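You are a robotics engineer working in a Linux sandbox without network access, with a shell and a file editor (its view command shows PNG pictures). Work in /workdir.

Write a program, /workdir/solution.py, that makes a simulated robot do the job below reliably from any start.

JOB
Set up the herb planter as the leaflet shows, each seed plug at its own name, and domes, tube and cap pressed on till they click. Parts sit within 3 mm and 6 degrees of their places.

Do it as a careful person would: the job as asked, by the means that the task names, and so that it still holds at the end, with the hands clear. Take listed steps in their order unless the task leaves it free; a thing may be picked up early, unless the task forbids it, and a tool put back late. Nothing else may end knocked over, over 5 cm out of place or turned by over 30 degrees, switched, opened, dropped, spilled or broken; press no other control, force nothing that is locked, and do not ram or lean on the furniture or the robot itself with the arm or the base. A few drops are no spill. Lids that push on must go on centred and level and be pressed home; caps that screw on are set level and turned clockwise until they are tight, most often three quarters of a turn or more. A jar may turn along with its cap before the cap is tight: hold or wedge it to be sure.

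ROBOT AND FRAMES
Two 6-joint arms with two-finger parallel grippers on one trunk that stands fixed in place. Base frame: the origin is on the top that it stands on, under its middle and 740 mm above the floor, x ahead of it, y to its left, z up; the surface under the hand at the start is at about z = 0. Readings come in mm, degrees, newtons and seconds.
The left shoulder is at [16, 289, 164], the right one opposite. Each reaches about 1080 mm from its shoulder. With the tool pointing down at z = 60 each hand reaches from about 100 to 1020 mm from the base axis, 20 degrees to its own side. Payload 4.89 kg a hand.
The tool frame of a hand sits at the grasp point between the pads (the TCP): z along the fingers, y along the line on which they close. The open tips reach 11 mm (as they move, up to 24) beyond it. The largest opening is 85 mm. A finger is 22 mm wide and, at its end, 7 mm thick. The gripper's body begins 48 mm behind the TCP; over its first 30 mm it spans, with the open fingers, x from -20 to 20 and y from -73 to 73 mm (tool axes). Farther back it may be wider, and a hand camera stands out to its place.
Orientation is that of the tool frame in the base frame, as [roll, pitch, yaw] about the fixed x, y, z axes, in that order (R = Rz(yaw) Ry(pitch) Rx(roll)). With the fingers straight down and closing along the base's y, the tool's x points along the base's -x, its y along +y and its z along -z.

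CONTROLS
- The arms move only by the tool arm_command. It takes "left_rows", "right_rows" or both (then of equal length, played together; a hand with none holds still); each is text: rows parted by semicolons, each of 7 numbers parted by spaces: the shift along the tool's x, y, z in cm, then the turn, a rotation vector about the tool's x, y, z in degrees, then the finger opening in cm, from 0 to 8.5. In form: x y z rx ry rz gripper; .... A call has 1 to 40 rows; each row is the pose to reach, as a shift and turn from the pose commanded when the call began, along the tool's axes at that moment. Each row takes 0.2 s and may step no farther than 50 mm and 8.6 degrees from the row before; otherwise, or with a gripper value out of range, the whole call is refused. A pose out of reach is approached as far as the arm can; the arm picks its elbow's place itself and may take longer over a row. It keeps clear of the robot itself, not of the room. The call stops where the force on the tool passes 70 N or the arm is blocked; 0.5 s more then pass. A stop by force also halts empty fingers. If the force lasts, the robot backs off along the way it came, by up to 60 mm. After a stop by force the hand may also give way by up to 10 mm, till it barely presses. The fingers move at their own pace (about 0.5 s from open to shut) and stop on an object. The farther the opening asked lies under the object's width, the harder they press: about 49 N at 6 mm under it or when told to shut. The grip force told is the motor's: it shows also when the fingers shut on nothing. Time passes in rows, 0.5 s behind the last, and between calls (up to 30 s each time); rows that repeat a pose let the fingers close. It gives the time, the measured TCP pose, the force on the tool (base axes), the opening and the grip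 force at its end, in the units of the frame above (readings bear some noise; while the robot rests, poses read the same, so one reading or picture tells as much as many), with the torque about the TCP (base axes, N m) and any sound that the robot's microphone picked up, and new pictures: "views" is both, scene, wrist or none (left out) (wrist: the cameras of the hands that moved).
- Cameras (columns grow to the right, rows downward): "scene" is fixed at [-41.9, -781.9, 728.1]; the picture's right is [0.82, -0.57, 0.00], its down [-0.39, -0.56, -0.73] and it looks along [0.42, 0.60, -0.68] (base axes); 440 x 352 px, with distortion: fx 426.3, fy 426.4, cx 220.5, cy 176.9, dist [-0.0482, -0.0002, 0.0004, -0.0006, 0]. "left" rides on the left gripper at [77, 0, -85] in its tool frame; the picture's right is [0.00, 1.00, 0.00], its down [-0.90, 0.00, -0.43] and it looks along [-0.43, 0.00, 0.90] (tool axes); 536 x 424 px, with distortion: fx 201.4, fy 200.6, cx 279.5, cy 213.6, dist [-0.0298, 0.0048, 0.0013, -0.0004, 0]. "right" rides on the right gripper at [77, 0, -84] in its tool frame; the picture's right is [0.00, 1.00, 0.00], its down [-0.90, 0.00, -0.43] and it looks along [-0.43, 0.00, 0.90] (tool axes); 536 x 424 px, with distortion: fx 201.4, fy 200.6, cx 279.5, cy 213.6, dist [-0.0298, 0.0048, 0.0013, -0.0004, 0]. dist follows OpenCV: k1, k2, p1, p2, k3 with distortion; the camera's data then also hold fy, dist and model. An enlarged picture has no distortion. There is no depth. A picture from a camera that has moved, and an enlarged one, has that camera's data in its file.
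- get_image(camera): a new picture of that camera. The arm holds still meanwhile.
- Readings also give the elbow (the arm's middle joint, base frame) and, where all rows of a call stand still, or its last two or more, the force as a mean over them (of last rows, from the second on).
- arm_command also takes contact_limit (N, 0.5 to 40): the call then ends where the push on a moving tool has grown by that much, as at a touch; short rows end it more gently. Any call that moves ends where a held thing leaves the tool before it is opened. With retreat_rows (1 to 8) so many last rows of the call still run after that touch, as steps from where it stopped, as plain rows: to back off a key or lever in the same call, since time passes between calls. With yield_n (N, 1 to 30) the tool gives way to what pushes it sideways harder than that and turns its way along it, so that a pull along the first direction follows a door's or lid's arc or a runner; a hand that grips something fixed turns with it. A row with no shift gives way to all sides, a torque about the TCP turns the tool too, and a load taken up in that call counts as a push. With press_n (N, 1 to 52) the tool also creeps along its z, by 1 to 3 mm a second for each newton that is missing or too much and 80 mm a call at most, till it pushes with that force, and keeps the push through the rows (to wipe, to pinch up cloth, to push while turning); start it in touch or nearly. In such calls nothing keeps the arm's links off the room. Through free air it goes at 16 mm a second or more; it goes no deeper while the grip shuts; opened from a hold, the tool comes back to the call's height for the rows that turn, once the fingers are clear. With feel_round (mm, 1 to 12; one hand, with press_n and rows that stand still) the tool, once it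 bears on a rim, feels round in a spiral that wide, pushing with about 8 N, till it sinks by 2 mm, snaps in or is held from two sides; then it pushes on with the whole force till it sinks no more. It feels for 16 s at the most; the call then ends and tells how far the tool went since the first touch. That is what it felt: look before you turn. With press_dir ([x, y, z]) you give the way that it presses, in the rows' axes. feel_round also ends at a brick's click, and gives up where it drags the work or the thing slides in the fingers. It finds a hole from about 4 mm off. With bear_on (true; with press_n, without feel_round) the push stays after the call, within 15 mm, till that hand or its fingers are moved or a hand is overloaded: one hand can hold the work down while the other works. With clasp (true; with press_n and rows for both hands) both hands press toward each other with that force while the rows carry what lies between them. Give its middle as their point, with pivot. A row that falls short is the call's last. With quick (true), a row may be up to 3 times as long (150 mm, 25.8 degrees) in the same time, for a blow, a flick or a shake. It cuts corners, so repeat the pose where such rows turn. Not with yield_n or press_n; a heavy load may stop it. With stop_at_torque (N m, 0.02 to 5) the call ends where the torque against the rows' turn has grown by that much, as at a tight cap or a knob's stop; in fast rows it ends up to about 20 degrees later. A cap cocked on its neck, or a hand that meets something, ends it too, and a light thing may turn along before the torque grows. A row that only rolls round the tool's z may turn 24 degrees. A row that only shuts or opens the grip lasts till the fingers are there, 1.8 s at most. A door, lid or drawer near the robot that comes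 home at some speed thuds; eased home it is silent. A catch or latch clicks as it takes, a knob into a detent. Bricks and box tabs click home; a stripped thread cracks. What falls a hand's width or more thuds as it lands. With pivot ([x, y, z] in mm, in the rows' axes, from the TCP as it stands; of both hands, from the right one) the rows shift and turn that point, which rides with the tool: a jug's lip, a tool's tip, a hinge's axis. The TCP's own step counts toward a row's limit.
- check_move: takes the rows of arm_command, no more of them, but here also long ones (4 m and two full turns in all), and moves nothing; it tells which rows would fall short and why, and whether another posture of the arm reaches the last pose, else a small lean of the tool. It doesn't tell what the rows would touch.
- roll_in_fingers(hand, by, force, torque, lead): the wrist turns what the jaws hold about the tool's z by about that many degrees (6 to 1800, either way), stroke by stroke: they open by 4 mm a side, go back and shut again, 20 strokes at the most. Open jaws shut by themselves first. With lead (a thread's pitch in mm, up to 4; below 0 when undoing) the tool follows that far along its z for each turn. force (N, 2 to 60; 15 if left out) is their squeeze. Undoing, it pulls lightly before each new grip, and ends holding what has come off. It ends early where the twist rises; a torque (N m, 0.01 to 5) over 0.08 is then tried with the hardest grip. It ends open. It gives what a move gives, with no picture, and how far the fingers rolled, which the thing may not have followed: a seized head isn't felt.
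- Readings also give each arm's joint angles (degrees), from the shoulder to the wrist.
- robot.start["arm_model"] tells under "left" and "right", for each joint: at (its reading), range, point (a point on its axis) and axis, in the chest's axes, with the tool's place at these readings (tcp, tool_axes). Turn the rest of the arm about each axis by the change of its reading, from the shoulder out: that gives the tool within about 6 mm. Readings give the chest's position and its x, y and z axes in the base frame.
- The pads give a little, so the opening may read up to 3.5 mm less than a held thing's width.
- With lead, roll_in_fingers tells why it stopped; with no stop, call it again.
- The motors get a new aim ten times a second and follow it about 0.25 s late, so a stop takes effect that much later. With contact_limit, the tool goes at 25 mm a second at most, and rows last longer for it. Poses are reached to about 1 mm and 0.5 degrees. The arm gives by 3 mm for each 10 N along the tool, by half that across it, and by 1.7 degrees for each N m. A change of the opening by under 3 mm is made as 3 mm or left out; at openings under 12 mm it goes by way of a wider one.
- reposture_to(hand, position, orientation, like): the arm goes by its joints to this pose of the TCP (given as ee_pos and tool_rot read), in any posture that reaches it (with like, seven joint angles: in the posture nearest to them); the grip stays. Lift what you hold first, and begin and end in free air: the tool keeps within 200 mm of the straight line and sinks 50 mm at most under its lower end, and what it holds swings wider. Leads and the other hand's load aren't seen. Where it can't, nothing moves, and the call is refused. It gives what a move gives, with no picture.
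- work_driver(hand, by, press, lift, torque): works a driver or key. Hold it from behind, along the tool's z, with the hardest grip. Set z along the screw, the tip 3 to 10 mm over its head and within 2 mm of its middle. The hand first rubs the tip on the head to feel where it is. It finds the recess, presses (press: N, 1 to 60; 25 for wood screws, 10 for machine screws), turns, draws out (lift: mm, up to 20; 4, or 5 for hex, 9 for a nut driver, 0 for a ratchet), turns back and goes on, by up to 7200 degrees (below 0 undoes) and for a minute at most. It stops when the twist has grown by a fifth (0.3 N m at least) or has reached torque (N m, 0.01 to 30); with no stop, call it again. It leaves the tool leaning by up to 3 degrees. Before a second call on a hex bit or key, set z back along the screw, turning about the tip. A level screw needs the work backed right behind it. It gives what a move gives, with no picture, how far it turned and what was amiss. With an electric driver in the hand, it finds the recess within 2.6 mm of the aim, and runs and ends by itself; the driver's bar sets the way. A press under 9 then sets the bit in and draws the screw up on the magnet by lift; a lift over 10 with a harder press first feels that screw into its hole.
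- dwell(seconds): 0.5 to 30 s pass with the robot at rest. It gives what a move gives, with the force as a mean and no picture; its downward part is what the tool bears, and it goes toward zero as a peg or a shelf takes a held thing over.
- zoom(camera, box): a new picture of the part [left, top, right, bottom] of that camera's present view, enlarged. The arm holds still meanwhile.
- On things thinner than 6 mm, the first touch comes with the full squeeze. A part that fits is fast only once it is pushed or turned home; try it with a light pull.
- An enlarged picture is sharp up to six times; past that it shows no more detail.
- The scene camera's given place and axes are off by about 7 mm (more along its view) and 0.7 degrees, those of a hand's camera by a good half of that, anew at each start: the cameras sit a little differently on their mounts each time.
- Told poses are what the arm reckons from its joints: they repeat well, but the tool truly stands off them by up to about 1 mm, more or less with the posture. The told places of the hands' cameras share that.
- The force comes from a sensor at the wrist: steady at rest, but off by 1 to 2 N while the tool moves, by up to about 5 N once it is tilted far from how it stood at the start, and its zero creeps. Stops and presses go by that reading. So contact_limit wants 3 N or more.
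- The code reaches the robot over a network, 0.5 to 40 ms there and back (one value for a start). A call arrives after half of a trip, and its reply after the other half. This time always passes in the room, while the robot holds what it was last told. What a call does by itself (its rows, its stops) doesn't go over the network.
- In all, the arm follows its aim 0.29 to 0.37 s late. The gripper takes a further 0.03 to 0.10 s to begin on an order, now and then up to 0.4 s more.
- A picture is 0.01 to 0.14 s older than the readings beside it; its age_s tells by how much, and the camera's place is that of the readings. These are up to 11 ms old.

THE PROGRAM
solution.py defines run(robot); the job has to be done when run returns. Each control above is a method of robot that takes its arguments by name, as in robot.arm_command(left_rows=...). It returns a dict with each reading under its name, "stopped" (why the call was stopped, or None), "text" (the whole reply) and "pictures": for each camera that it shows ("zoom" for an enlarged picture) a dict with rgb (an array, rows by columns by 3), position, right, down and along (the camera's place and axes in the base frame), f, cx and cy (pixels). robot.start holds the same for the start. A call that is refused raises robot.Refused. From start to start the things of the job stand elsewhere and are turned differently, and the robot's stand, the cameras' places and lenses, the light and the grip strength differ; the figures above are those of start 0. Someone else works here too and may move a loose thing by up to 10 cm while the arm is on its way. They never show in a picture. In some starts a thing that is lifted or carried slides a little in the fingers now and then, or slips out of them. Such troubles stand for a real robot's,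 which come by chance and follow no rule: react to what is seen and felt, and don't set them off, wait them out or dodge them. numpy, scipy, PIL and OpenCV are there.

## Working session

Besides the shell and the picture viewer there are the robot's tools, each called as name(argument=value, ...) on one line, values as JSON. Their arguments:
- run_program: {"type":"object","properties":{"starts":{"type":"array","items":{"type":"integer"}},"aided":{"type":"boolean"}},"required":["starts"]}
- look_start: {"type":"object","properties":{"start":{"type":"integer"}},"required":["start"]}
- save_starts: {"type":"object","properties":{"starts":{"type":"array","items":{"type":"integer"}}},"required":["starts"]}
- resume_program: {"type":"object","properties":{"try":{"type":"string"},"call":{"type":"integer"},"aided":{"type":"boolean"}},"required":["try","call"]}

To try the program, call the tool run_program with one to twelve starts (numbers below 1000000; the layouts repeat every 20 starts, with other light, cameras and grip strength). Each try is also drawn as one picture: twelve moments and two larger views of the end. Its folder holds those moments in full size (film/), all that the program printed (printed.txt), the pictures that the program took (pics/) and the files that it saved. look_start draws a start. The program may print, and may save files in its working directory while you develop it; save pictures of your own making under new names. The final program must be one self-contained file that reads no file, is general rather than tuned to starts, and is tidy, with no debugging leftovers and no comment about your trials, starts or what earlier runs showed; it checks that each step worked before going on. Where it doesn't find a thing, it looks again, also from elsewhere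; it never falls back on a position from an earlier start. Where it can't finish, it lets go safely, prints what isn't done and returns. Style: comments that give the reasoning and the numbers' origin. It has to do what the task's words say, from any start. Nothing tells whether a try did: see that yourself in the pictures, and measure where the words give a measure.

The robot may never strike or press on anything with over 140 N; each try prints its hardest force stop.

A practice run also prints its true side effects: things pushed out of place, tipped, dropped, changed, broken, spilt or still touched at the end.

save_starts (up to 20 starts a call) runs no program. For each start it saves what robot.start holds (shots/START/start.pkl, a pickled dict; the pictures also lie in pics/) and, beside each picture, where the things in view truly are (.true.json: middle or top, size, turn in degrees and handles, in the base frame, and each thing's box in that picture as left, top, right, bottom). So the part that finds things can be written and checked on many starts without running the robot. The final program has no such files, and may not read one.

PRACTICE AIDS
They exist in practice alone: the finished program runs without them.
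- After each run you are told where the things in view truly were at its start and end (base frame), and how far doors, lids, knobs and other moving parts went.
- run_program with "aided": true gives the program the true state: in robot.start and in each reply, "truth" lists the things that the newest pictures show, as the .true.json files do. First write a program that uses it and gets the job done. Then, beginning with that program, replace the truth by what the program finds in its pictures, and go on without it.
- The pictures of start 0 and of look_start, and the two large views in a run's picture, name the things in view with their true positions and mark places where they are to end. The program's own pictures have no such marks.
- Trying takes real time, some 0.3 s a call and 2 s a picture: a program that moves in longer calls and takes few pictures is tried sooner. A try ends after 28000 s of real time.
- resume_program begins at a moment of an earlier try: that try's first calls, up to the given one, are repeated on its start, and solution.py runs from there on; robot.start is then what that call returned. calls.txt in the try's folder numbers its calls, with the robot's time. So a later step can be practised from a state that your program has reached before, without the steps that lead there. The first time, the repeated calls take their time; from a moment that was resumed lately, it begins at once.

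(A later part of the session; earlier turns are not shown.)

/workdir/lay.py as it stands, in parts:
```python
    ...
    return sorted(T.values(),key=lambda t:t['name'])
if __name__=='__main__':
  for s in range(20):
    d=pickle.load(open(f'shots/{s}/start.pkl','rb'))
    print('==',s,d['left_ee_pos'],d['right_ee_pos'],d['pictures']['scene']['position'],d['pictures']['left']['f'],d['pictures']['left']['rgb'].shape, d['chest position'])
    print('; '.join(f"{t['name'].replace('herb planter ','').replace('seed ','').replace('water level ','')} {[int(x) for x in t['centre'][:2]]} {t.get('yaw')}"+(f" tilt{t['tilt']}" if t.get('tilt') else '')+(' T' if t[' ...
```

View /workdir/pics/a.png

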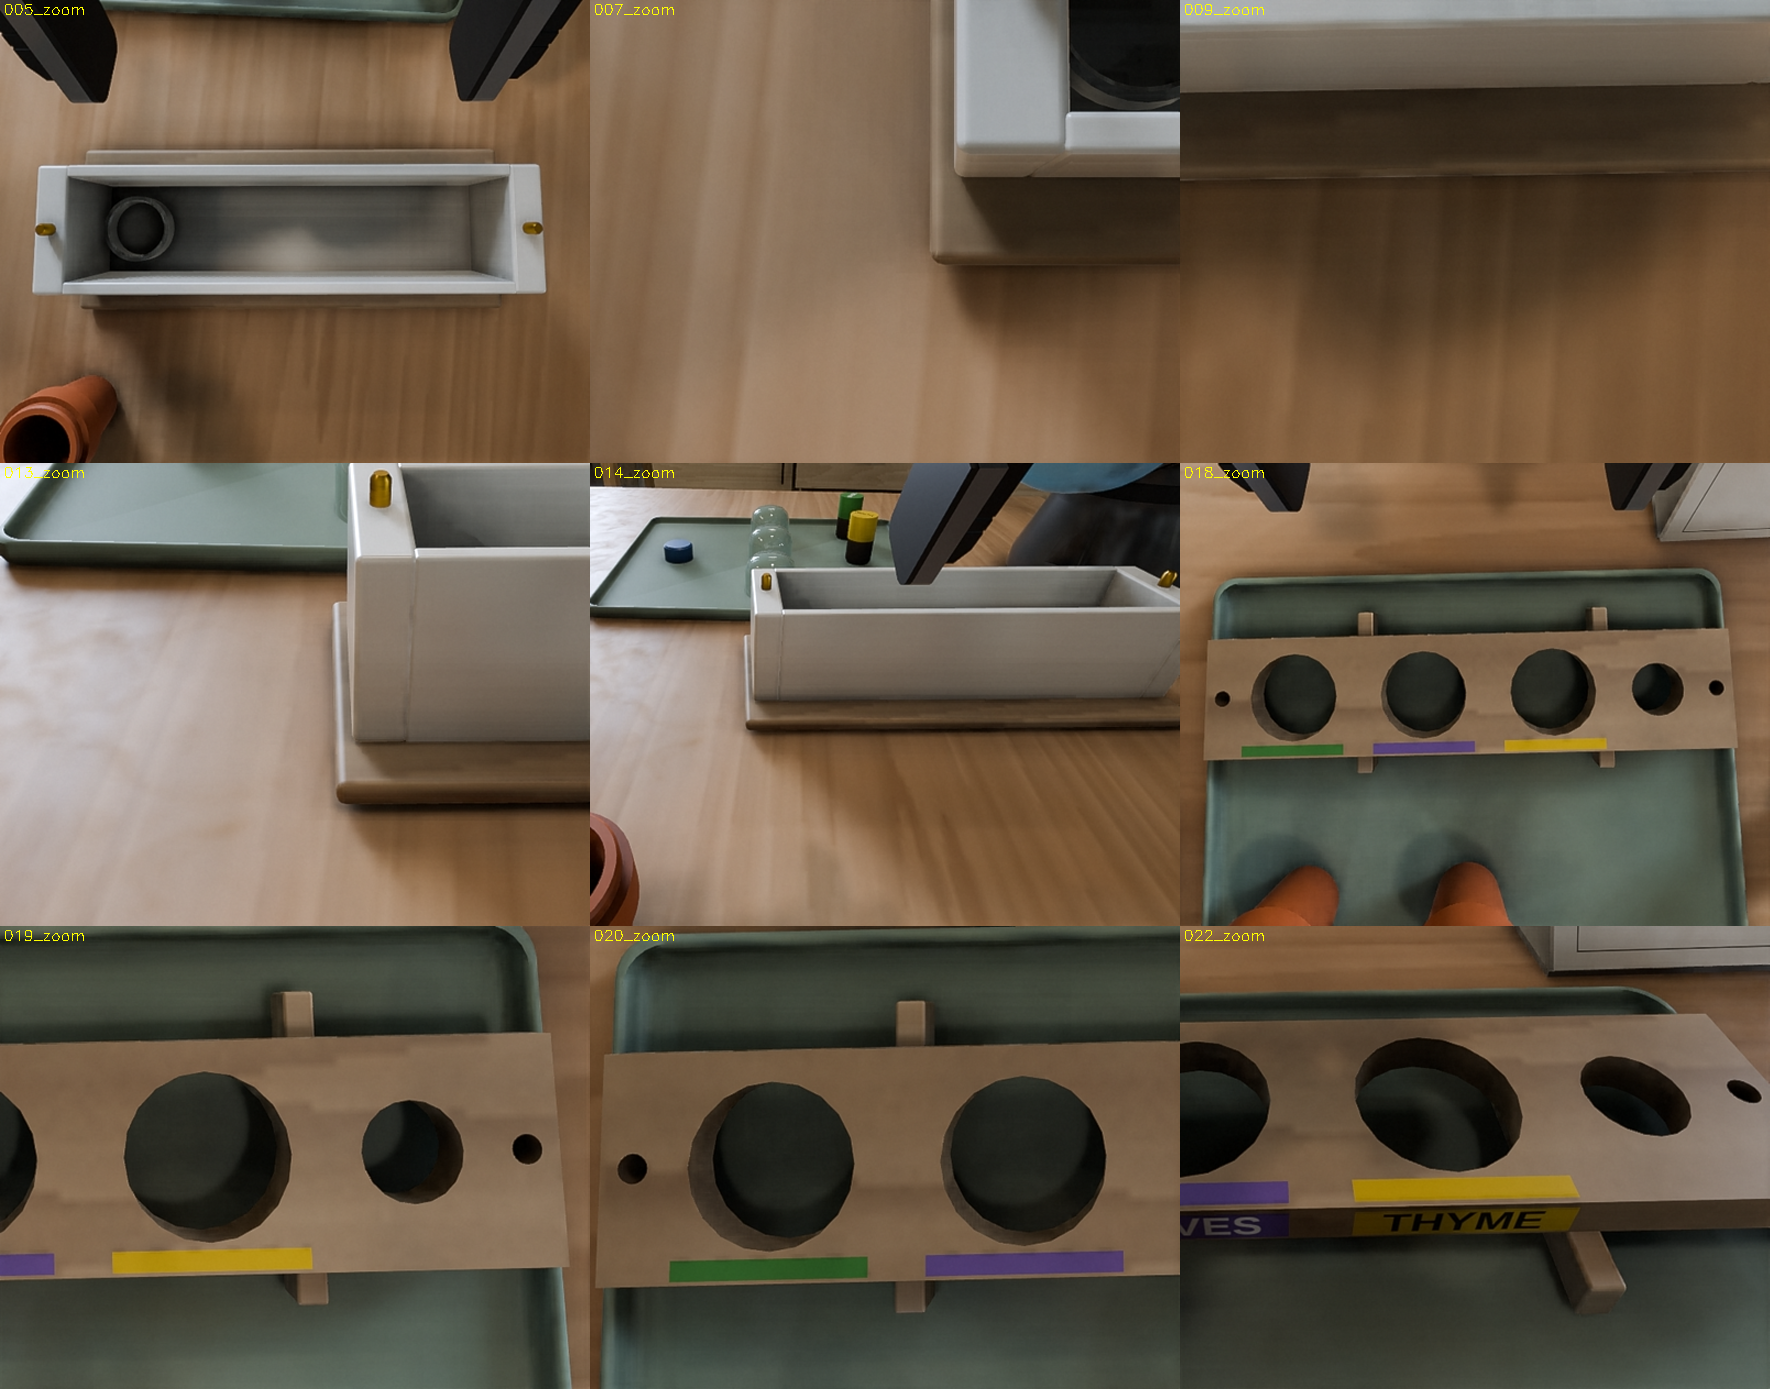

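View /workdir/pics/b.png

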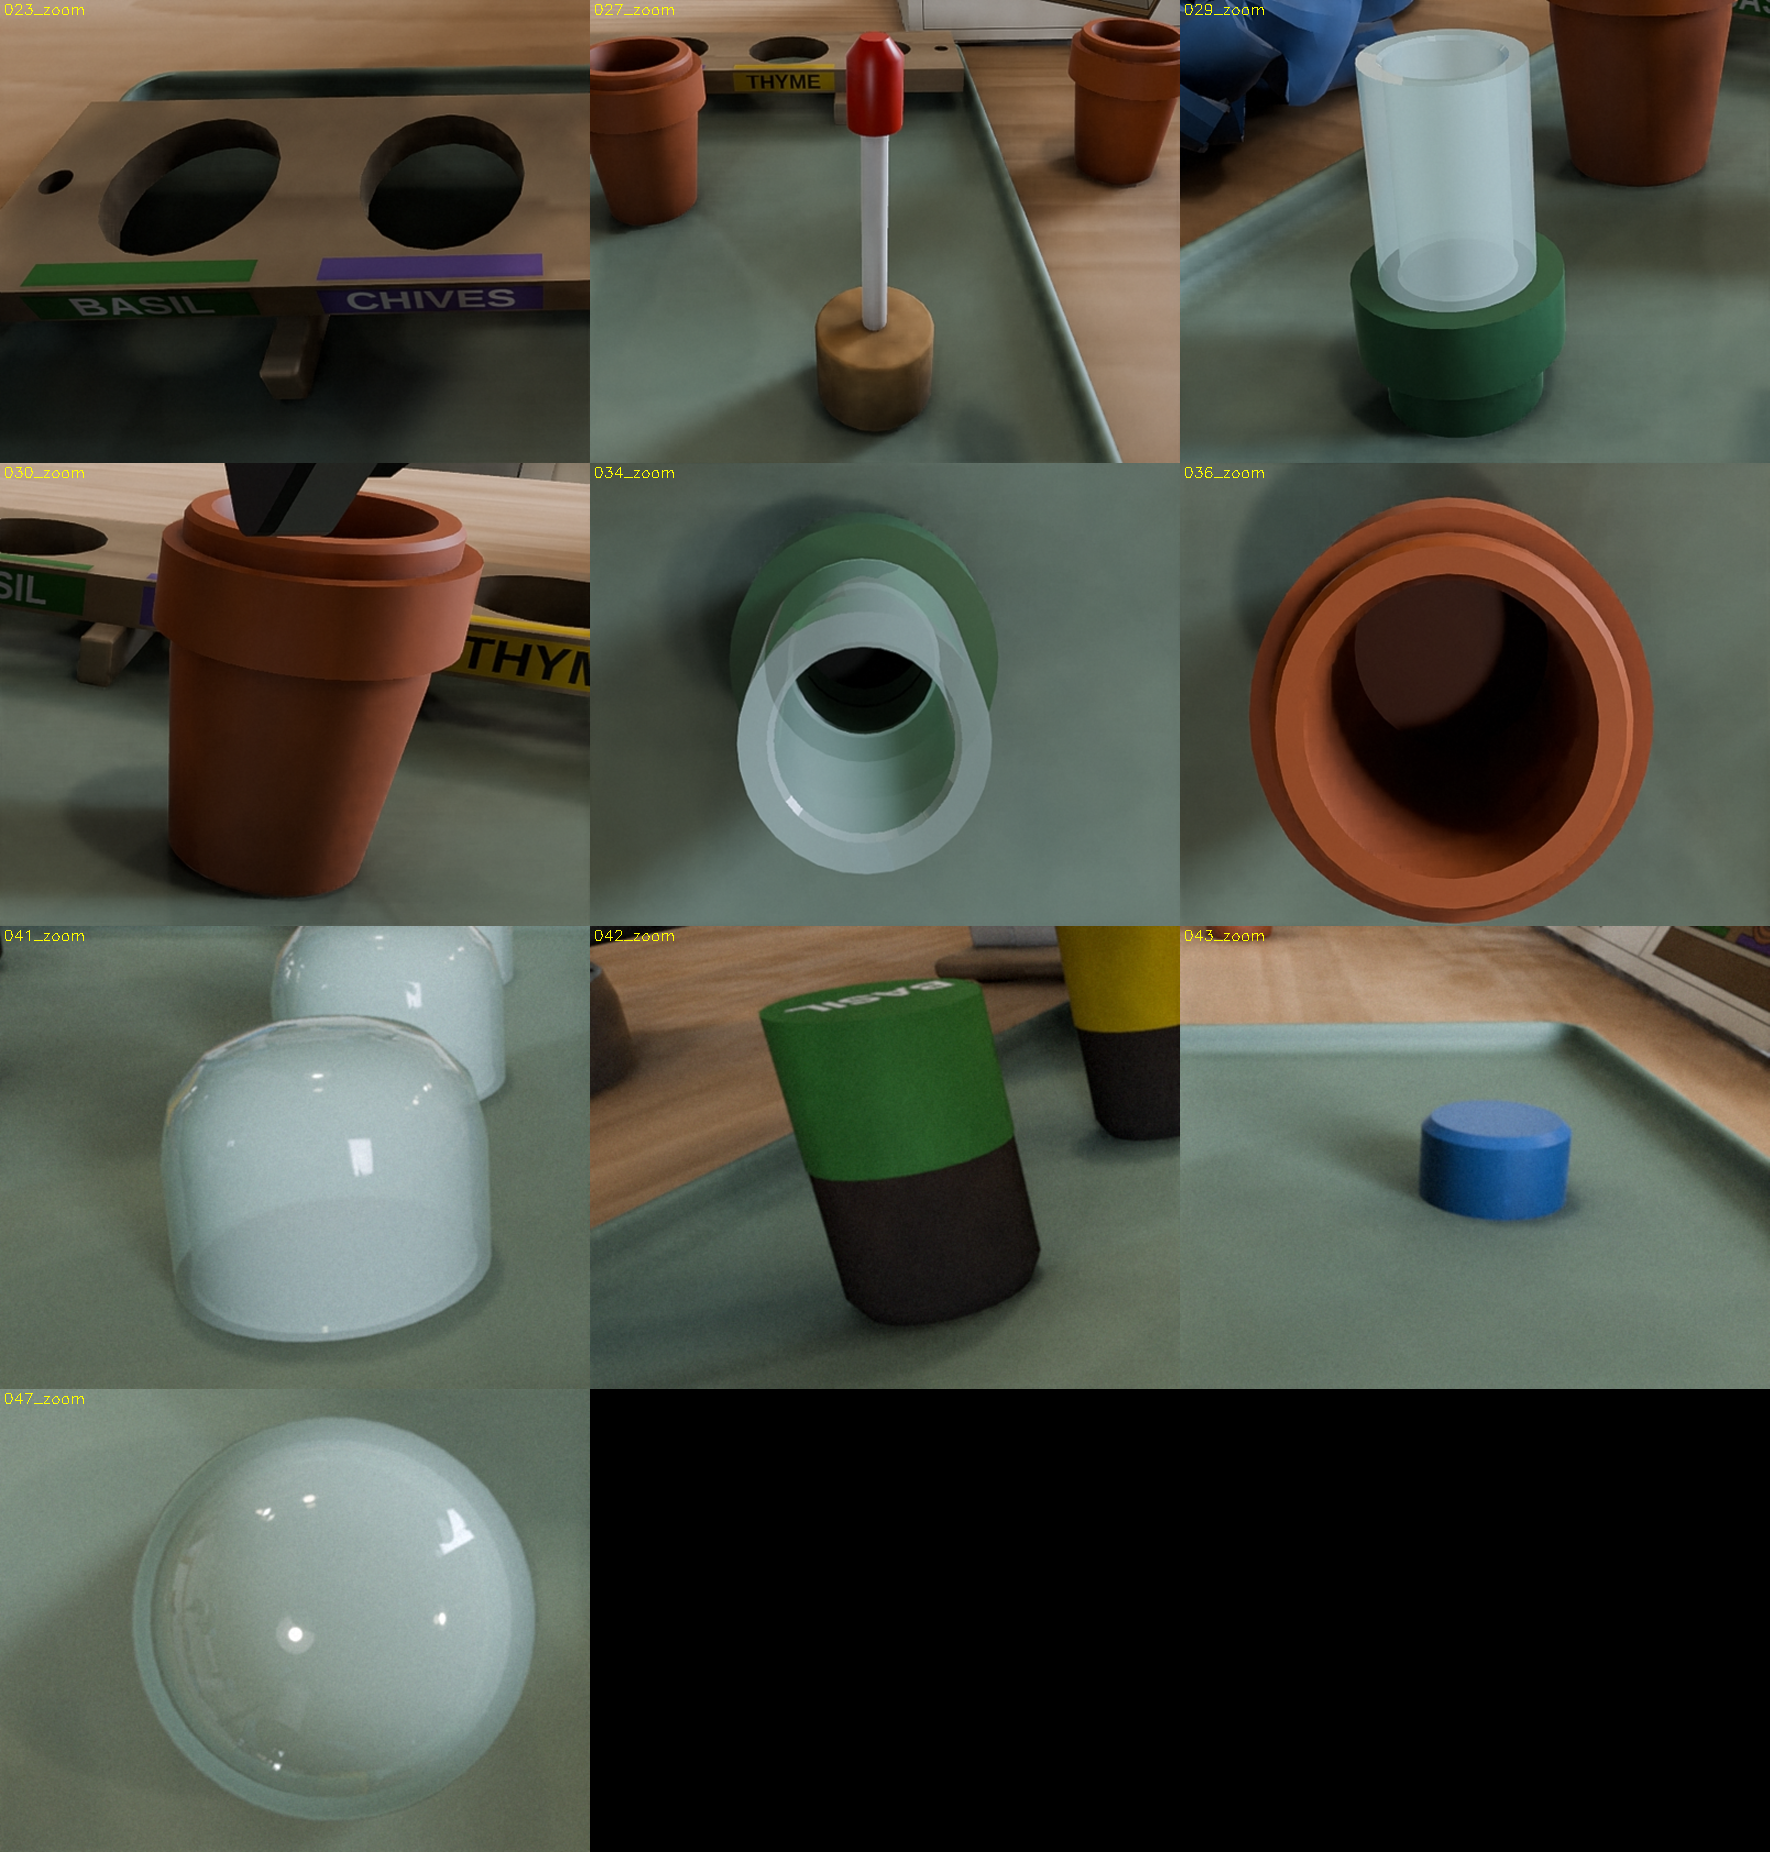

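```bash
cd /workdir; cat > dev/meas.py <<'E'
import json,cv2,numpy as np
def load(f):
    c=json.load(open(f+'.json')); c['bgr']=cv2.imread(f+'.png')
    c['R']=np.array([c['right'],c['down'],c['along']]).T; c['p']=np.array(c['position']); return c
def proj(c,P):
    q=(P-c['p'])@c['R']; return np.stack([c['cx']+c['f']*q[...,0]/q[...,2],c['cy']+c.get('fy',c['f'])*q[...,1]/q[...,2]],-1)
def rect(c,o,ex,ey,xr,yr,s,grid=10,gain=1.3):
    X,Y=np.meshgrid(np.arange(xr[0],xr[1],1/s),np.arange(yr[1],yr[0],-1/s))
    uv=proj(c,np.array(o)+X[...,None]*np.array(ex)+Y[...,None]*np.array(ey)).astype(np.float32)
    im=cv2.remap(c['bgr'],uv[...,0],uv[...,1],cv2.INTER_CUBIC)
    im=(255*(im/255.)**(1/gain)).astype(np.uint8)
    if grid:
        ov=im.copy()
        for x in range(int(np.ceil(xr[0]/grid))*grid,xr[1],grid):
            u=int(round((x-xr[0])*s)); cv2.line(ov,(u,0),(u,im.shape[0]),(255,255,0),1); cv2.putText(im,str(x),(u+1,10),0,0.35,(0,255,255))
        for y in range(int(np.ceil(yr[0]/grid))*grid,yr[1],grid):
            v=int(round((yr[1]-y)*s)); cv2.line(ov,(0,v),(im.shape[1],v),(255,255,0),1); cv2.putText(im,str(y),(0,v-1),0,0.35,(0,255,255))
        im=cv2.addWeighted(im,0.75,ov,0.25,0)
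    return im
def side(c,o,xr,yr,s,**k):
    d=np.array(o)-c['p']; d[2]=0; d/=np.linalg.norm(d)
    print('elev',np.degrees(np.arctan2(c['p'][2]-o[2],np.linalg.norm((np.array(o)-c['p'])[:2]))))
    return rect(c,o,[d[1],-d[0],0],[0,0,1],xr,yr,s,**k)
def ax(y): y=np.radians(y); return [np.cos(y),np.sin(y),0],[-np.sin(y),np.cos(y),0]
if __name__=='__main__':
    D='runs/004_start0/pics/'
    a=rect(load(D+'005_zoom'),[320,-151,70],*ax(6),(-145,145),(-55,55),6)
    b=rect(load(D+'018_zoom'),[503,155,28],*ax(-89),(-145,145),(-45,45),6)
    cv2.imwrite('pics/a.png',np.vstack([a,b]))
    ims=[side(load(D+'027_zoom'),[309,72,4],(-22,22),(-15,110),7,grid=5),side(load(D+'029_zoom'),[307,222,4],(-22,22),(-15,110),7,grid=5),side(load(D+'030_zoom'),[398,156,4],(-30,30),(-15,110),7,grid=5),
    np.vstack([side(load(D+'041_zoom'),[392,-503,4],(-32,32),(-15,55),7,grid=5),side(load(D+'043_zoom'),[488,-418,4],(-32,32),(-15,40),7,grid=5)]),side(load(D+'042_zoom'),[297,-508,4],(-22,22),(-15,110),7,grid=5)]
    cv2.imwrite('pics/b.png',np.hstack([i[:875] for i in ims]))
E
python3 dev/meas.py
```

```text
elev 46.69747531764686
elev 36.415112493030605
elev 27.173423584049576
elev 27.792446839189306
elev 19.894899256254593
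elev 23.355831812096397
```

View /workdir/pics/a.png

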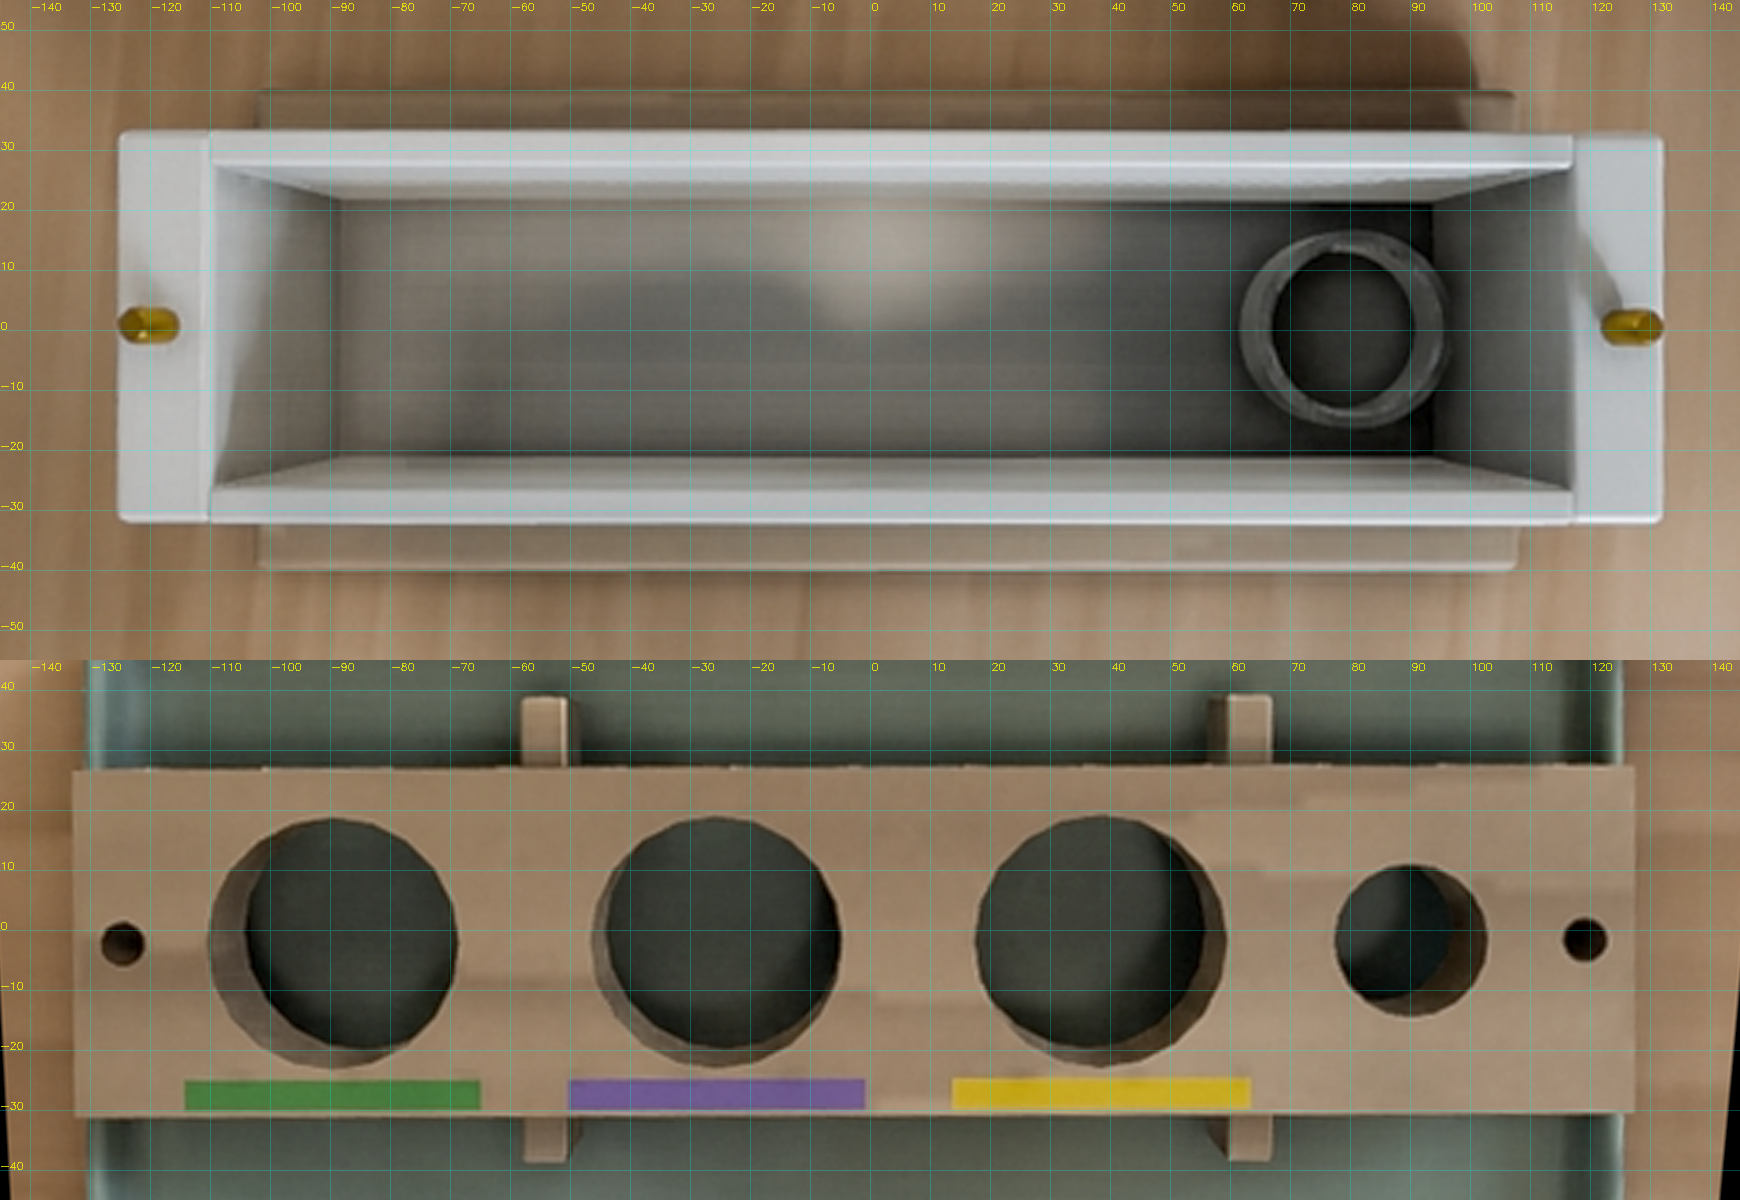

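View /workdir/pics/b.png

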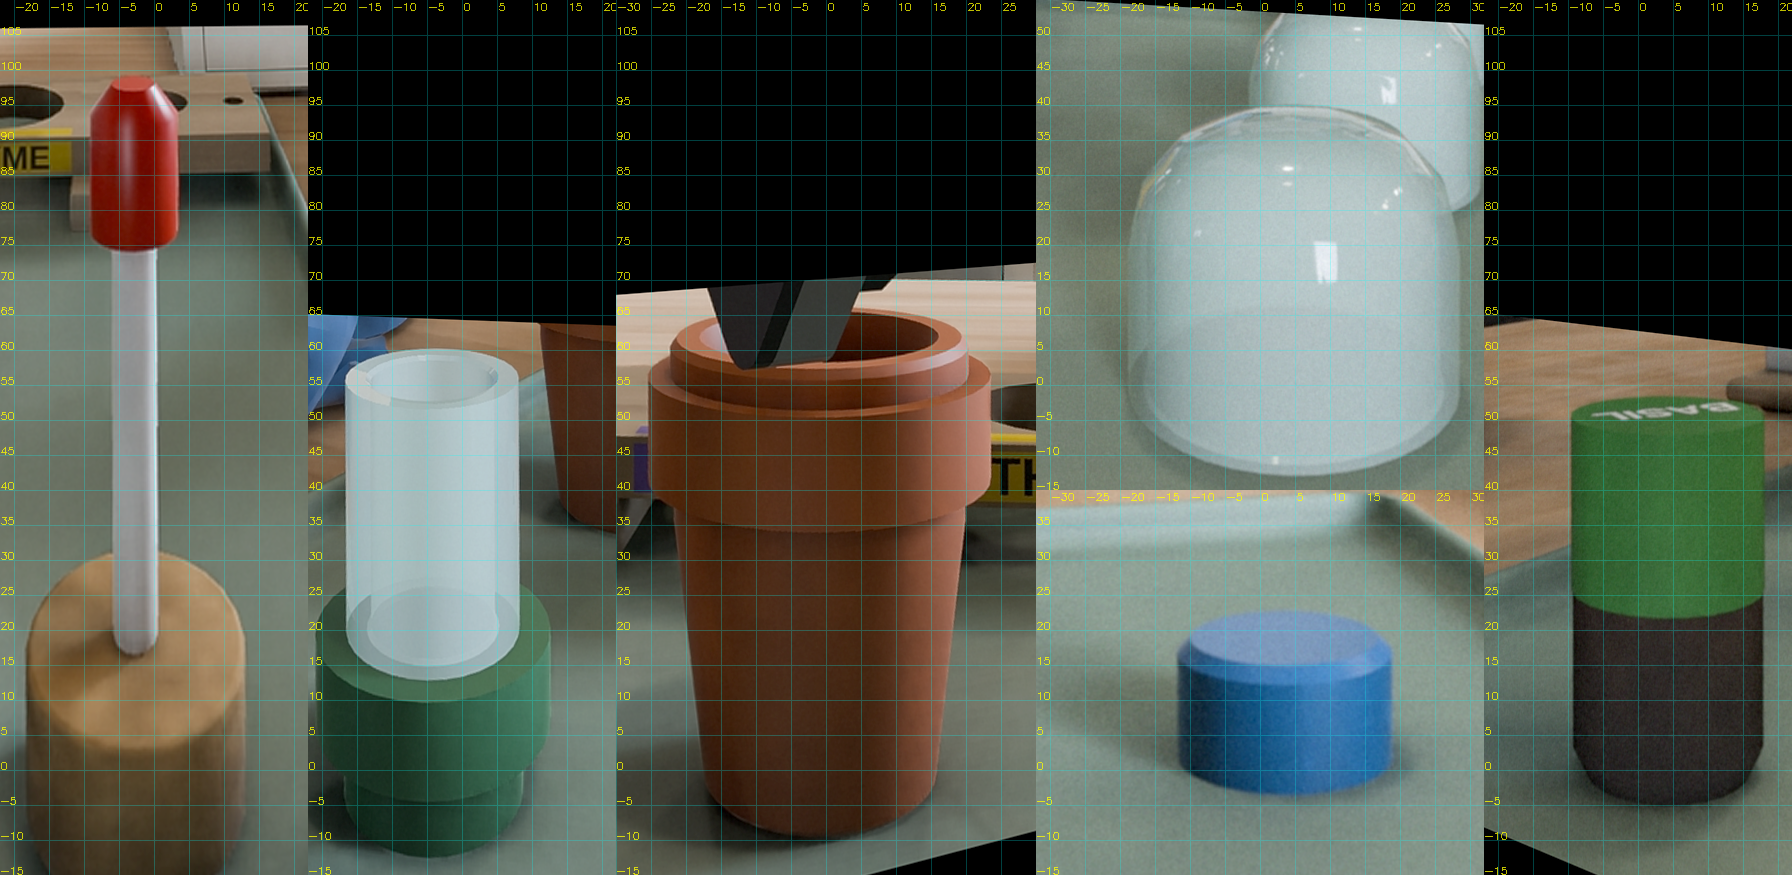

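```bash
cd /workdir; cat > dev/aided.py <<'E'
import numpy as np, cv2, pickle
from scipy.spatial.transform import Rotation as Rot
def Rz(a): return Rot.from_euler('z',a,degrees=True).as_matrix()
def Rdown(yaw): return Rz(yaw)@np.diag([-1.,1,-1])
CAMP=np.array([77,0,-84.5]); a_=np.radians(25.5)
CAMR=np.array([[0,1,0],[-np.cos(a_),0,-np.sin(a_)],[-np.sin(a_),0,np.cos(a_)]]).T
def tip(w): return 11+np.sqrt(57.15**2-(w/2-5)**2)-43.4
LOG=[]
class Arm:
    def __init__(s,robot,name):
        s.r=robot; s.n=name; s.last=robot.start; s.g=85; s.yaw=0
    @property
    def p(s): return np.array(s.last[s.n+'_ee_pos'],float)
    @property
    def R(s): return Rot.from_euler('xyz',s.last[s.n+'_tool_rot'],degrees=True).as_matrix()
    def say(s,tag):
        l=s.last
        extra={k:v for k,v in l.items() if not k.startswith(('left','right','chest')) and k not in('text','t','pictures','truth') and v}
        print(' ',tag,l['t'],l[s.n+'_ee_pos'],l[s.n+'_tool_rot'],'F',l[s.n+'_ft_force'],'w',l[s.n+'_width'],l[s.n+'_grip_force'],extra)
    def go(s,p=None,yaw=None,g=None,step=35,hold=0,tag=None,**kw):
        still=p is None and yaw is None
        p=s.p if p is None else np.array(p,float); yaw=s.yaw if yaw is None else yaw
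        if abs(yaw-s.yaw)>170:
            s.go((p+s.p)/2,(yaw+s.yaw)/2)
        if g is not None: s.g=g
        d=s.R.T@(p-s.p); rv=Rot.from_matrix(s.R.T@Rdown(yaw)).as_rotvec(degrees=True)*(not still)
        n=int(max(1,np.ceil(np.linalg.norm(d)/step),np.ceil(np.linalg.norm(rv)/8.2)))
        n=min(n,40-hold)
        rows=[' '.join('%.3f'%v for v in [*(d*min(1,k/n)/10),*(rv*min(1,k/n)),s.g/10]) for k in range(1,n+1+hold)]
        s.last=s.r.arm_command(**{s.n+'_rows':';'.join(rows)},**kw); s.yaw=yaw
        if tag or s.last['stopped'] or 'sound' in s.last['text']: s.say(tag)
        return s.last
    def fine(s,p,yaw=None):
        e=[]
        for k in range(3):
            s.go(p,yaw,hold=1); e.append(np.round(s.p-p,1).tolist())
            if np.linalg.norm(s.p-p)<0.25: break
        print('   fine',e)
    def zoom(s,P,half,tag):
        p,R=s.p,s.R; c=p+R@CAMP; q=(R@CAMR).T@(np.array(P,float)-c)
        x=q[:2]/q[2]; r2=x@x; x=x*(1-0.0298*r2+0.0048*r2*r2)
        u,v=279.5+201.4*x[0],213.6+200.6*x[1]
        w=min(267,max(44.7,half*201.4/q[2])); h=w*424/536
        u=np.clip(u,w,536-w); v=np.clip(v,h,424-h)
        z=s.r.zoom(camera=s.n,box=[int(round(t)) for t in (u-w,v-h,u+w,v+h)])
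        LOG.append(dict(tag=tag,arm=s.n,pic=z['pictures']['zoom'],truth=z.get('truth'),p=p,R=R,w=s.last[s.n+'_width']))
        return z
    def truth(s,tag):
        z=s.r.get_image(camera=s.n)
        LOG.append(dict(tag=tag,arm=s.n,pic=z['pictures'][s.n],truth=z.get('truth'),p=s.p,R=s.R,w=s.last[s.n+'_width']))
        t=z['truth']
        return t['things'] if isinstance(t,dict) else t
def wrap(a,c=0,m=360): return (a-c+m/2)%m-m/2+c
# name, arm, dia, tip height over foot, seat x, expected foot z, press
JOBS=[('cork float','left',12,76,90,10,0),('oak pot deck','left',56,3,0,69,0)]+[('seed cup','left',47,43,x,41,0) for x in(-84,-22,40)]+\
 [(n+' seed plug','right',27,38,x,70,0) for n,x in(('basil',-84),('chives',-22),('thyme',40))]+[('seed dome','right',48,5,x,96,1) for x in(-84,-22,40)]+\
 [('water level tube','left',24,24,90,73,1),('filler cap','right',31,3,90,117,1)]
HOME={'left':[360,200,340],'right':[360,-420,340]}
def run(robot):
    try: work(robot)
    finally: pickle.dump(LOG,open('log.pkl','wb'))
def work(robot):
    A={n:Arm(robot,n) for n in HOME}
    for n,a in A.items():
        a.go([*a.p[:2],350]); a.go(HOME[n],hold=1); a.zoom([*HOME[n][:2],0],330,'survey')
    L=A['left']; L.go([380,-90,340],hold=1); L.zoom([360,-90,0],330,'survey')
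    T=[t for t in L.truth('mid') if t['name']=='herb trough'][0]
    prev=L
    for name,an,dia,th,sx,fz,press in JOBS:
        a=A[an]; print(name)
        if a is not prev: prev.go(HOME[prev.n],0)
        prev=a
        for st in (HOME[an],[380,-90,340]):
            a.go(st,0,g=85)
            c=[t for t in a.truth('find') if t['name']==name and t['foot_top_z'][0]<25]
            if c: break
        o=c[0]; yaw=0
        if 'deck' in name:
            yaw=wrap(o['yaw'],-20,180)
            if not -195<wrap(yaw+T['yaw']-o['yaw'],-40)<115: yaw=wrap(yaw+180,-20)
        elif np.linalg.norm(np.subtract(o['centre'],T['centre'])[:2])<180:
            q=Rz(-T['yaw'])@np.subtract(o['centre'],T['centre'])
            yaw=wrap(T['yaw']+(90 if abs(q[0])<140 else 0),0,180)
        for k in range(3):
            foot=o['centre'][2]-o['size'][2]/2 if 'deck' in name else o['foot_top_z'][0]
            gp=np.array([*o['centre'][:2],foot+th+tip(dia)])
            a.go([*gp[:2],190],yaw); a.go([*gp[:2],max(o['foot_top_z'][1]+50,100)],hold=1)
            a.zoom(o['centre'],150 if 'deck' in name else 60,'hover '+name)
            c=[t for t in a.truth('check') if t['name']==name and t['foot_top_z'][0]<25]
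            if not c or min(np.linalg.norm(np.subtract(t['centre'],o['centre'])) for t in c)>2:
                a.go([*gp[:2],330],0); c=[t for t in a.truth('check') if t['name']==name and t['foot_top_z'][0]<25]
                o2=min(c,key=lambda t:np.linalg.norm(np.subtract(t['centre'],o['centre'])))
                print('MOVED',o['centre'],o2['centre']); o=o2; continue
            break
        a.go(g=min(85,dia+20))
        a.go(gp+[0,0,12],step=20); a.go(gp,step=5,contact_limit=5); a.zoom(o['centre'],150 if 'deck' in name else 60,'pre '+name)
        a.go(g=max(0,dia-(2 if 'plug' in name else 7)),tag='grip'); w0=a.last[an+'_width']
        mid=np.array([0,0,o['centre'][2]-gp[2]])
        a.zoom(a.p+mid,150 if 'deck' in name else 55,'gripped '+name)
        hz=(125 if name in('oak pot deck','seed cup') or 'plug' in name else 95 if 'float' in name else 148)+th+tip(dia)
        a.go([*gp[:2],max(hz,120+th+tip(dia))],step=25,tag='lift')
        for k in range(3):
            py=wrap(yaw+T['yaw']-o['yaw'],-40) if 'deck' in name else wrap(T['yaw'],0,180)
            s=np.array(T['centre'])+Rz(T['yaw'])@[sx,0,0]
            a.go([*s[:2],a.p[2]],py); a.fine([*s[:2],hz],py)
            T2=[t for t in a.truth('over '+name) if t['name']=='herb trough']
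            if not T2:
                a.go([380,-90,340],0); T2=[t for t in a.truth('over '+name) if t['name']=='herb trough']
            T2=T2[0]
            if T2['centre']==T['centre'] and T2['yaw']==T['yaw']: break
            print('TROUGH MOVED',T['centre'],T2['centre']); T=T2
        a.zoom(a.p+mid,150 if 'deck' in name else 55,'held '+name)
        a.zoom([*(s+a.R@[35,0,0])[:2],80],110,'target '+name)
        if a.last[an+'_width']<w0-1.5 or a.last[an+'_grip_force']<3:
            a.say('LOST'); a.go([380,-90,340],0,g=85); print([t for t in a.truth('lost') if t['name']==name]); return
        ez=fz+th+tip(dia)
        a.go([*s[:2],ez-12],step=5,contact_limit=4,tag='touch'); print('   foot z',a.p[2]-th-tip(dia))
        if press:
            a.go(hold=8,press_n=15,tag='press15');  print('   foot z',a.p[2]-th-tip(dia))
            if 'click' not in a.last['text']:
                a.go(hold=10,press_n=45,feel_round=3,tag='feel');  print('   foot z',a.p[2]-th-tip(dia)); print(a.last['text'].split('chest axes')[1], a.last['text'][:200])
            a.go(hold=5,press_n=2,tag='ease')
        a.go(g=min(85,dia+14),tag='open')
        a.go([*s[:2],200],hold=1); a.zoom([*s[:2],90],70,'done '+name)
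        print('   ->',[(t['centre'],t['foot_top_z'],t['tilt']) for t in a.truth('after '+name) if t['name']==name and np.linalg.norm(np.subtract(t['centre'],s)[:2])<30], s.round(1))
    prev.go(HOME[prev.n],0)
E
cp dev/aided.py solution.py
```

```text
(no output)
```

run_program(starts=[7], aided=true)

```text
start 7: the program ran to its end; ended at 158 s after 157 calls; force stops 0; side effects: none; picture: runs/005_start7/film.png
truly, at the start (base frame, mm): herb trough middle [301.0, -100.0, 40.0], turned -87.0 degrees; cork float middle [215.0, 136.0, 53.0], turned -89.0 degrees; oak pot deck middle [408.0, 220.0, 22.0], turned -89.0 degrees; seed cup middle [301.0, 303.0, 35.0], turned -89.0 degrees; basil seed plug middle [204.0, -467.0, 29.0], turned -120.0 degrees; seed cup middle [303.0, 221.0, 35.0], turned -89.0 degrees; chives seed plug middle [198.0, -273.0, 29.0], turned 168.0 degrees; seed cup middle [418.0, -78.0, 31.0], turned -165.0 degrees; thyme seed plug middle [204.0, -387.0, 29.0], turned -40.0 degrees; seed dome middle [299.0, -307.0, 22.0], turned -90.0 degrees; seed dome middle [299.0, -387.0, 22.0], turned -90.0 degrees; seed dome middle [299.0, -467.0, 22.0], turned -90.0 degrees; water level tube middle [211.0, 286.0, 32.0], turned -89.0 degrees; filler cap middle [399.0, -387.0, 13.0], turned -90.0 degrees; herb planter leaflet middle [585.0, -90.0, 133.0], turned -90.0 degrees; second herb planter tray middle [299.0, -387.0, 6.0], turned -90.0 degrees
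truly, at the end (base frame, mm): herb trough middle [301.0, -100.0, 40.0], turned -87.0 degrees; cork float middle [305.0, -191.0, 65.0], turned -175.0 degrees; oak pot deck middle [301.0, -100.0, 76.0], turned -87.0 degrees; seed cup middle [296.0, -16.0, 71.0], turned -176.0 degrees; basil seed plug middle [204.0, -467.0, 29.0], turned -120.0 degrees; seed cup middle [300.0, -78.0, 71.0], turned -176.0 degrees; chives seed plug middle [198.0, -273.0, 29.0], turned 168.0 degrees; seed cup middle [304.0, -140.0, 71.0], turned 106.0 degrees; thyme seed plug middle [204.0, -387.0, 29.0], turned -40.0 degrees; seed dome middle [299.0, -307.0, 22.0], turned -90.0 degrees; seed dome middle [299.0, -387.0, 22.0], turned -90.0 degrees; seed dome middle [299.0, -467.0, 22.0], turned -90.0 degrees; water level tube middle [211.0, 286.0, 32.0], turned -89.0 degrees; filler cap middle [399.0, -387.0, 13.0], turned -90.0 degrees; second herb planter tray middle [299.0, -387.0, 6.0], turned -90.0 degrees; first herb planter tray middle [308.0, 218.0, 8.0], turned -89.0 degrees
pose now lies on the row's line, as far along as the tool got"}
   foot z 39.127155613931315
  open 86.6 [296.6, -16.6, 103.7] [-179.9, 0.1, 93.0] F [-0.5, -0.2, 0.4] w 60.9 0.1 {}
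   -> [([296.0, -16.0, 71.0], [40.0, 101.0], 0)] [296.6 -16.1  40. ]
seed cup
  grip 99.8 [302.5, 220.7, 68.2] [180.0, 0.3, -179.5] F [0.4, 0.3, 0.7] w 46.8 29.1 {}
  lift 101.5 [302.4, 220.7, 190.0] [179.7, 0.0, -180.0] F [-0.6, 0.9, -1.0] w 46.8 29.3 {}
   fine [[0.1, 0.5, -0.5], [0.7, 0.0, 0.1], [-0.0, -0.5, 0.1]]
  touch 112.2 [299.9, -78.3, 103.9] [-180.0, 0.0, 93.0] F [0.4, -0.6, 1.2] w 46.8 29.5 {'stopped': "stopped in row 20 (left hand): the force on the tool changed by as much as was asked; the commanded pose now lies on the row's line, as far along as the tool got", 'stopped in row 20 (left hand)': "the force on the tool changed by as much as was asked; the commanded pose now lies on the row's line, as far along as the tool got"}
   foot z 39.22715561393132
  open 113.3 [299.9, -78.3, 103.9] [-180.0, 0.0, 93.0] F [0.0, -0.3, 0.2] w 60.9 0.1 {}
   -> [([300.0, -78.0, 71.0], [40.0, 101.0], 0)] [299.8 -78.   40. ]
seed cup
  grip 126.9 [418.2, -78.1, 65.3] [180.0, -0.1, -177.3] F [0.3, -0.2, 0.2] w 45.6 23.8 {}
  lift 128.7 [417.8, -78.1, 189.6] [-179.9, 0.0, -176.8] F [0.4, 0.4, -0.9] w 45.6 23.9 {}
   fine [[-0.4, -0.3, 0.3], [0.3, 0.7, 0.2], [-0.4, -0.1, 0.1]]
  touch 139.6 [303.7, -140.1, 105.2] [179.7, -0.2, 93.1] F [0.8, 0.4, 0.8] w 45.6 23.4 {'stopped': "stopped in row 20 (left hand): the force on the tool changed by as much as was asked; the commanded pose now lies on the row's line, as far along as the tool got", 'stopped in row 20 (left hand)': "the force on the tool changed by as much as was asked; the commanded pose now lies on the row's line, as far along as the tool got"}
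   foot z 40.52715561393132
  open 140.7 [303.7, -140.1, 105.1] [179.7, -0.2, 93.1] F [0.7, 0.3, 0.0] w 60.9 0.0 {}
   -> [([304.0, -140.0, 71.0], [40.0, 101.0], 0)] [ 303.1 -139.9   40. ]
basil seed plug
  grip 152.8 [254.6, -451.1, 233.6] [-179.9, 0.1, -179.9] F [-0.2, 0.0, 0.1] w 25.2 0.0 {}
  lift 153.8 [254.6, -451.1, 233.6] [-179.9, 0.1, -179.9] F [-0.2, 0.2, 0.0] w 25.2 0.1 {}
   fine [[-41.6, -432.9, 46.5], [-41.2, -429.4, 46.3], [-41.4, -428.1, 46.1]]
  LOST 157.3 [255.2, -444.2, 233.2] [-179.9, 0.1, 178.6] F [0.0, 0.1, -0.3] w 25.2 0.1 {}
[{'name': 'basil seed plug', 'centre': [204.0, -467.0, 29.0], 'size': [27.0, 27.0, 50.0], 'yaw': -120.0, 'tilt': 0, 'foot_top_z': [4.0, 54.0]}]
```

```bash
cd /workdir; cut -c1-150 runs/005_start7/printed.txt | head -22; tail -22 runs/005_start7/calls.txt | head -8; python3 -c "
import pickle
L=pickle.load(open('runs/005_start7/log.pkl','rb'))
for l in L[-12:]: print(l['tag'],l['p'])
"
```

```text
cork float
  grip 20.2 [214.4, 136.2, 104.7] [180.0, 0.0, -180.0] F [0.8, -0.1, 0.7] w 12.0 26.0 {}
  lift 21.9 [215.0, 135.7, 220.6] [180.0, 0.0, -180.0] F [0.7, 0.7, -0.2] w 12.0 26.6 {}
   fine [[-0.2, -0.2, -0.1], [0.4, 0.8, -0.3], [-0.1, -0.2, -0.2]]
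  touch 32.5 [305.6, -190.9, 116.4] [-179.9, 0.3, 93.0] F [0.3, -0.6, 0.8] w 12.0 26.0 {'stopped': "stopped in row 19 (left hand): the force on the to
   foot z 15.65874957615997
  open 33.5 [305.6, -190.9, 116.3] [-179.9, 0.3, 93.0] F [0.5, -0.3, 0.0] w 25.6 0.0 {}
   -> [([305.0, -191.0, 65.0], [16.0, 114.0], 0)] [ 305.7 -189.9   40. ]
oak pot deck
  grip 47.4 [408.3, 220.2, 38.3] [179.6, 0.1, 90.8] F [-0.6, -0.3, 0.6] w 56.1 33.4 {}
  lift 49.2 [407.9, 220.0, 147.8] [179.8, -0.1, 90.9] F [0.4, -0.1, -1.2] w 56.1 29.7 {}
   fine [[0.4, 0.4, -0.5], [-0.1, -0.4, -0.0], [-0.2, -0.4, -0.4]]
  touch 58.5 [300.7, -100.2, 92.3] [-179.9, 0.0, 93.1] F [0.1, 0.8, 0.4] w 56.1 29.1 {'stopped': "stopped in row 14 (left hand): the force on the tool
   foot z 69.38248381278025
  open 59.6 [300.7, -100.2, 92.2] [-179.9, 0.0, 93.1] F [0.2, 0.6, 0.5] w 70.3 0.0 {}
   -> [([301.0, -100.0, 76.0], [70.0, 82.0], 0)] [ 301. -100.   40.]
seed cup
  grip 73.0 [300.8, 303.1, 67.9] [179.9, -0.1, -179.7] F [-1.1, 0.6, 0.4] w 46.8 29.3 {}
  lift 74.7 [300.9, 303.1, 190.6] [-179.7, 0.1, 179.8] F [0.2, -0.7, -0.8] w 46.8 28.5 {}
   fine [[0.9, 0.3, 0.2], [0.6, -0.4, 0.4], [-0.4, 0.3, -0.8]]
  touch 85.5 [296.7, -16.6, 103.8] [-179.9, 0.1, 93.0] F [0.0, -0.2, 1.2] w 46.8 29.2 {'stopped': "stopped in row 20 (left hand): the force on the too
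   foot z 39.127155613931315
136 146.0 s arm_command
137 146.0 s get_image
138 147.7 s arm_command
139 148.6 s arm_command
140 148.6 s zoom
141 148.6 s get_image
142 149.7 s arm_command
143 150.6 s arm_command
target seed cup [ 302.7 -140.   189.8]
done seed cup [ 303.2 -139.7  200.7]
after seed cup [ 303.2 -139.7  200.7]
find [ 360.1 -420.3  340.5]
hover basil seed plug [ 255.9 -451.1  238.4]
check [ 255.9 -451.1  238.4]
pre basil seed plug [ 254.6 -451.2  233.7]
gripped basil seed plug [ 254.6 -451.1  233.6]
over basil seed plug [ 255.2 -444.2  233.2]
held basil seed plug [ 255.2 -444.2  233.2]
target basil seed plug [ 255.2 -444.2  233.2]
lost [ 256.3 -440.6  234.3]
```

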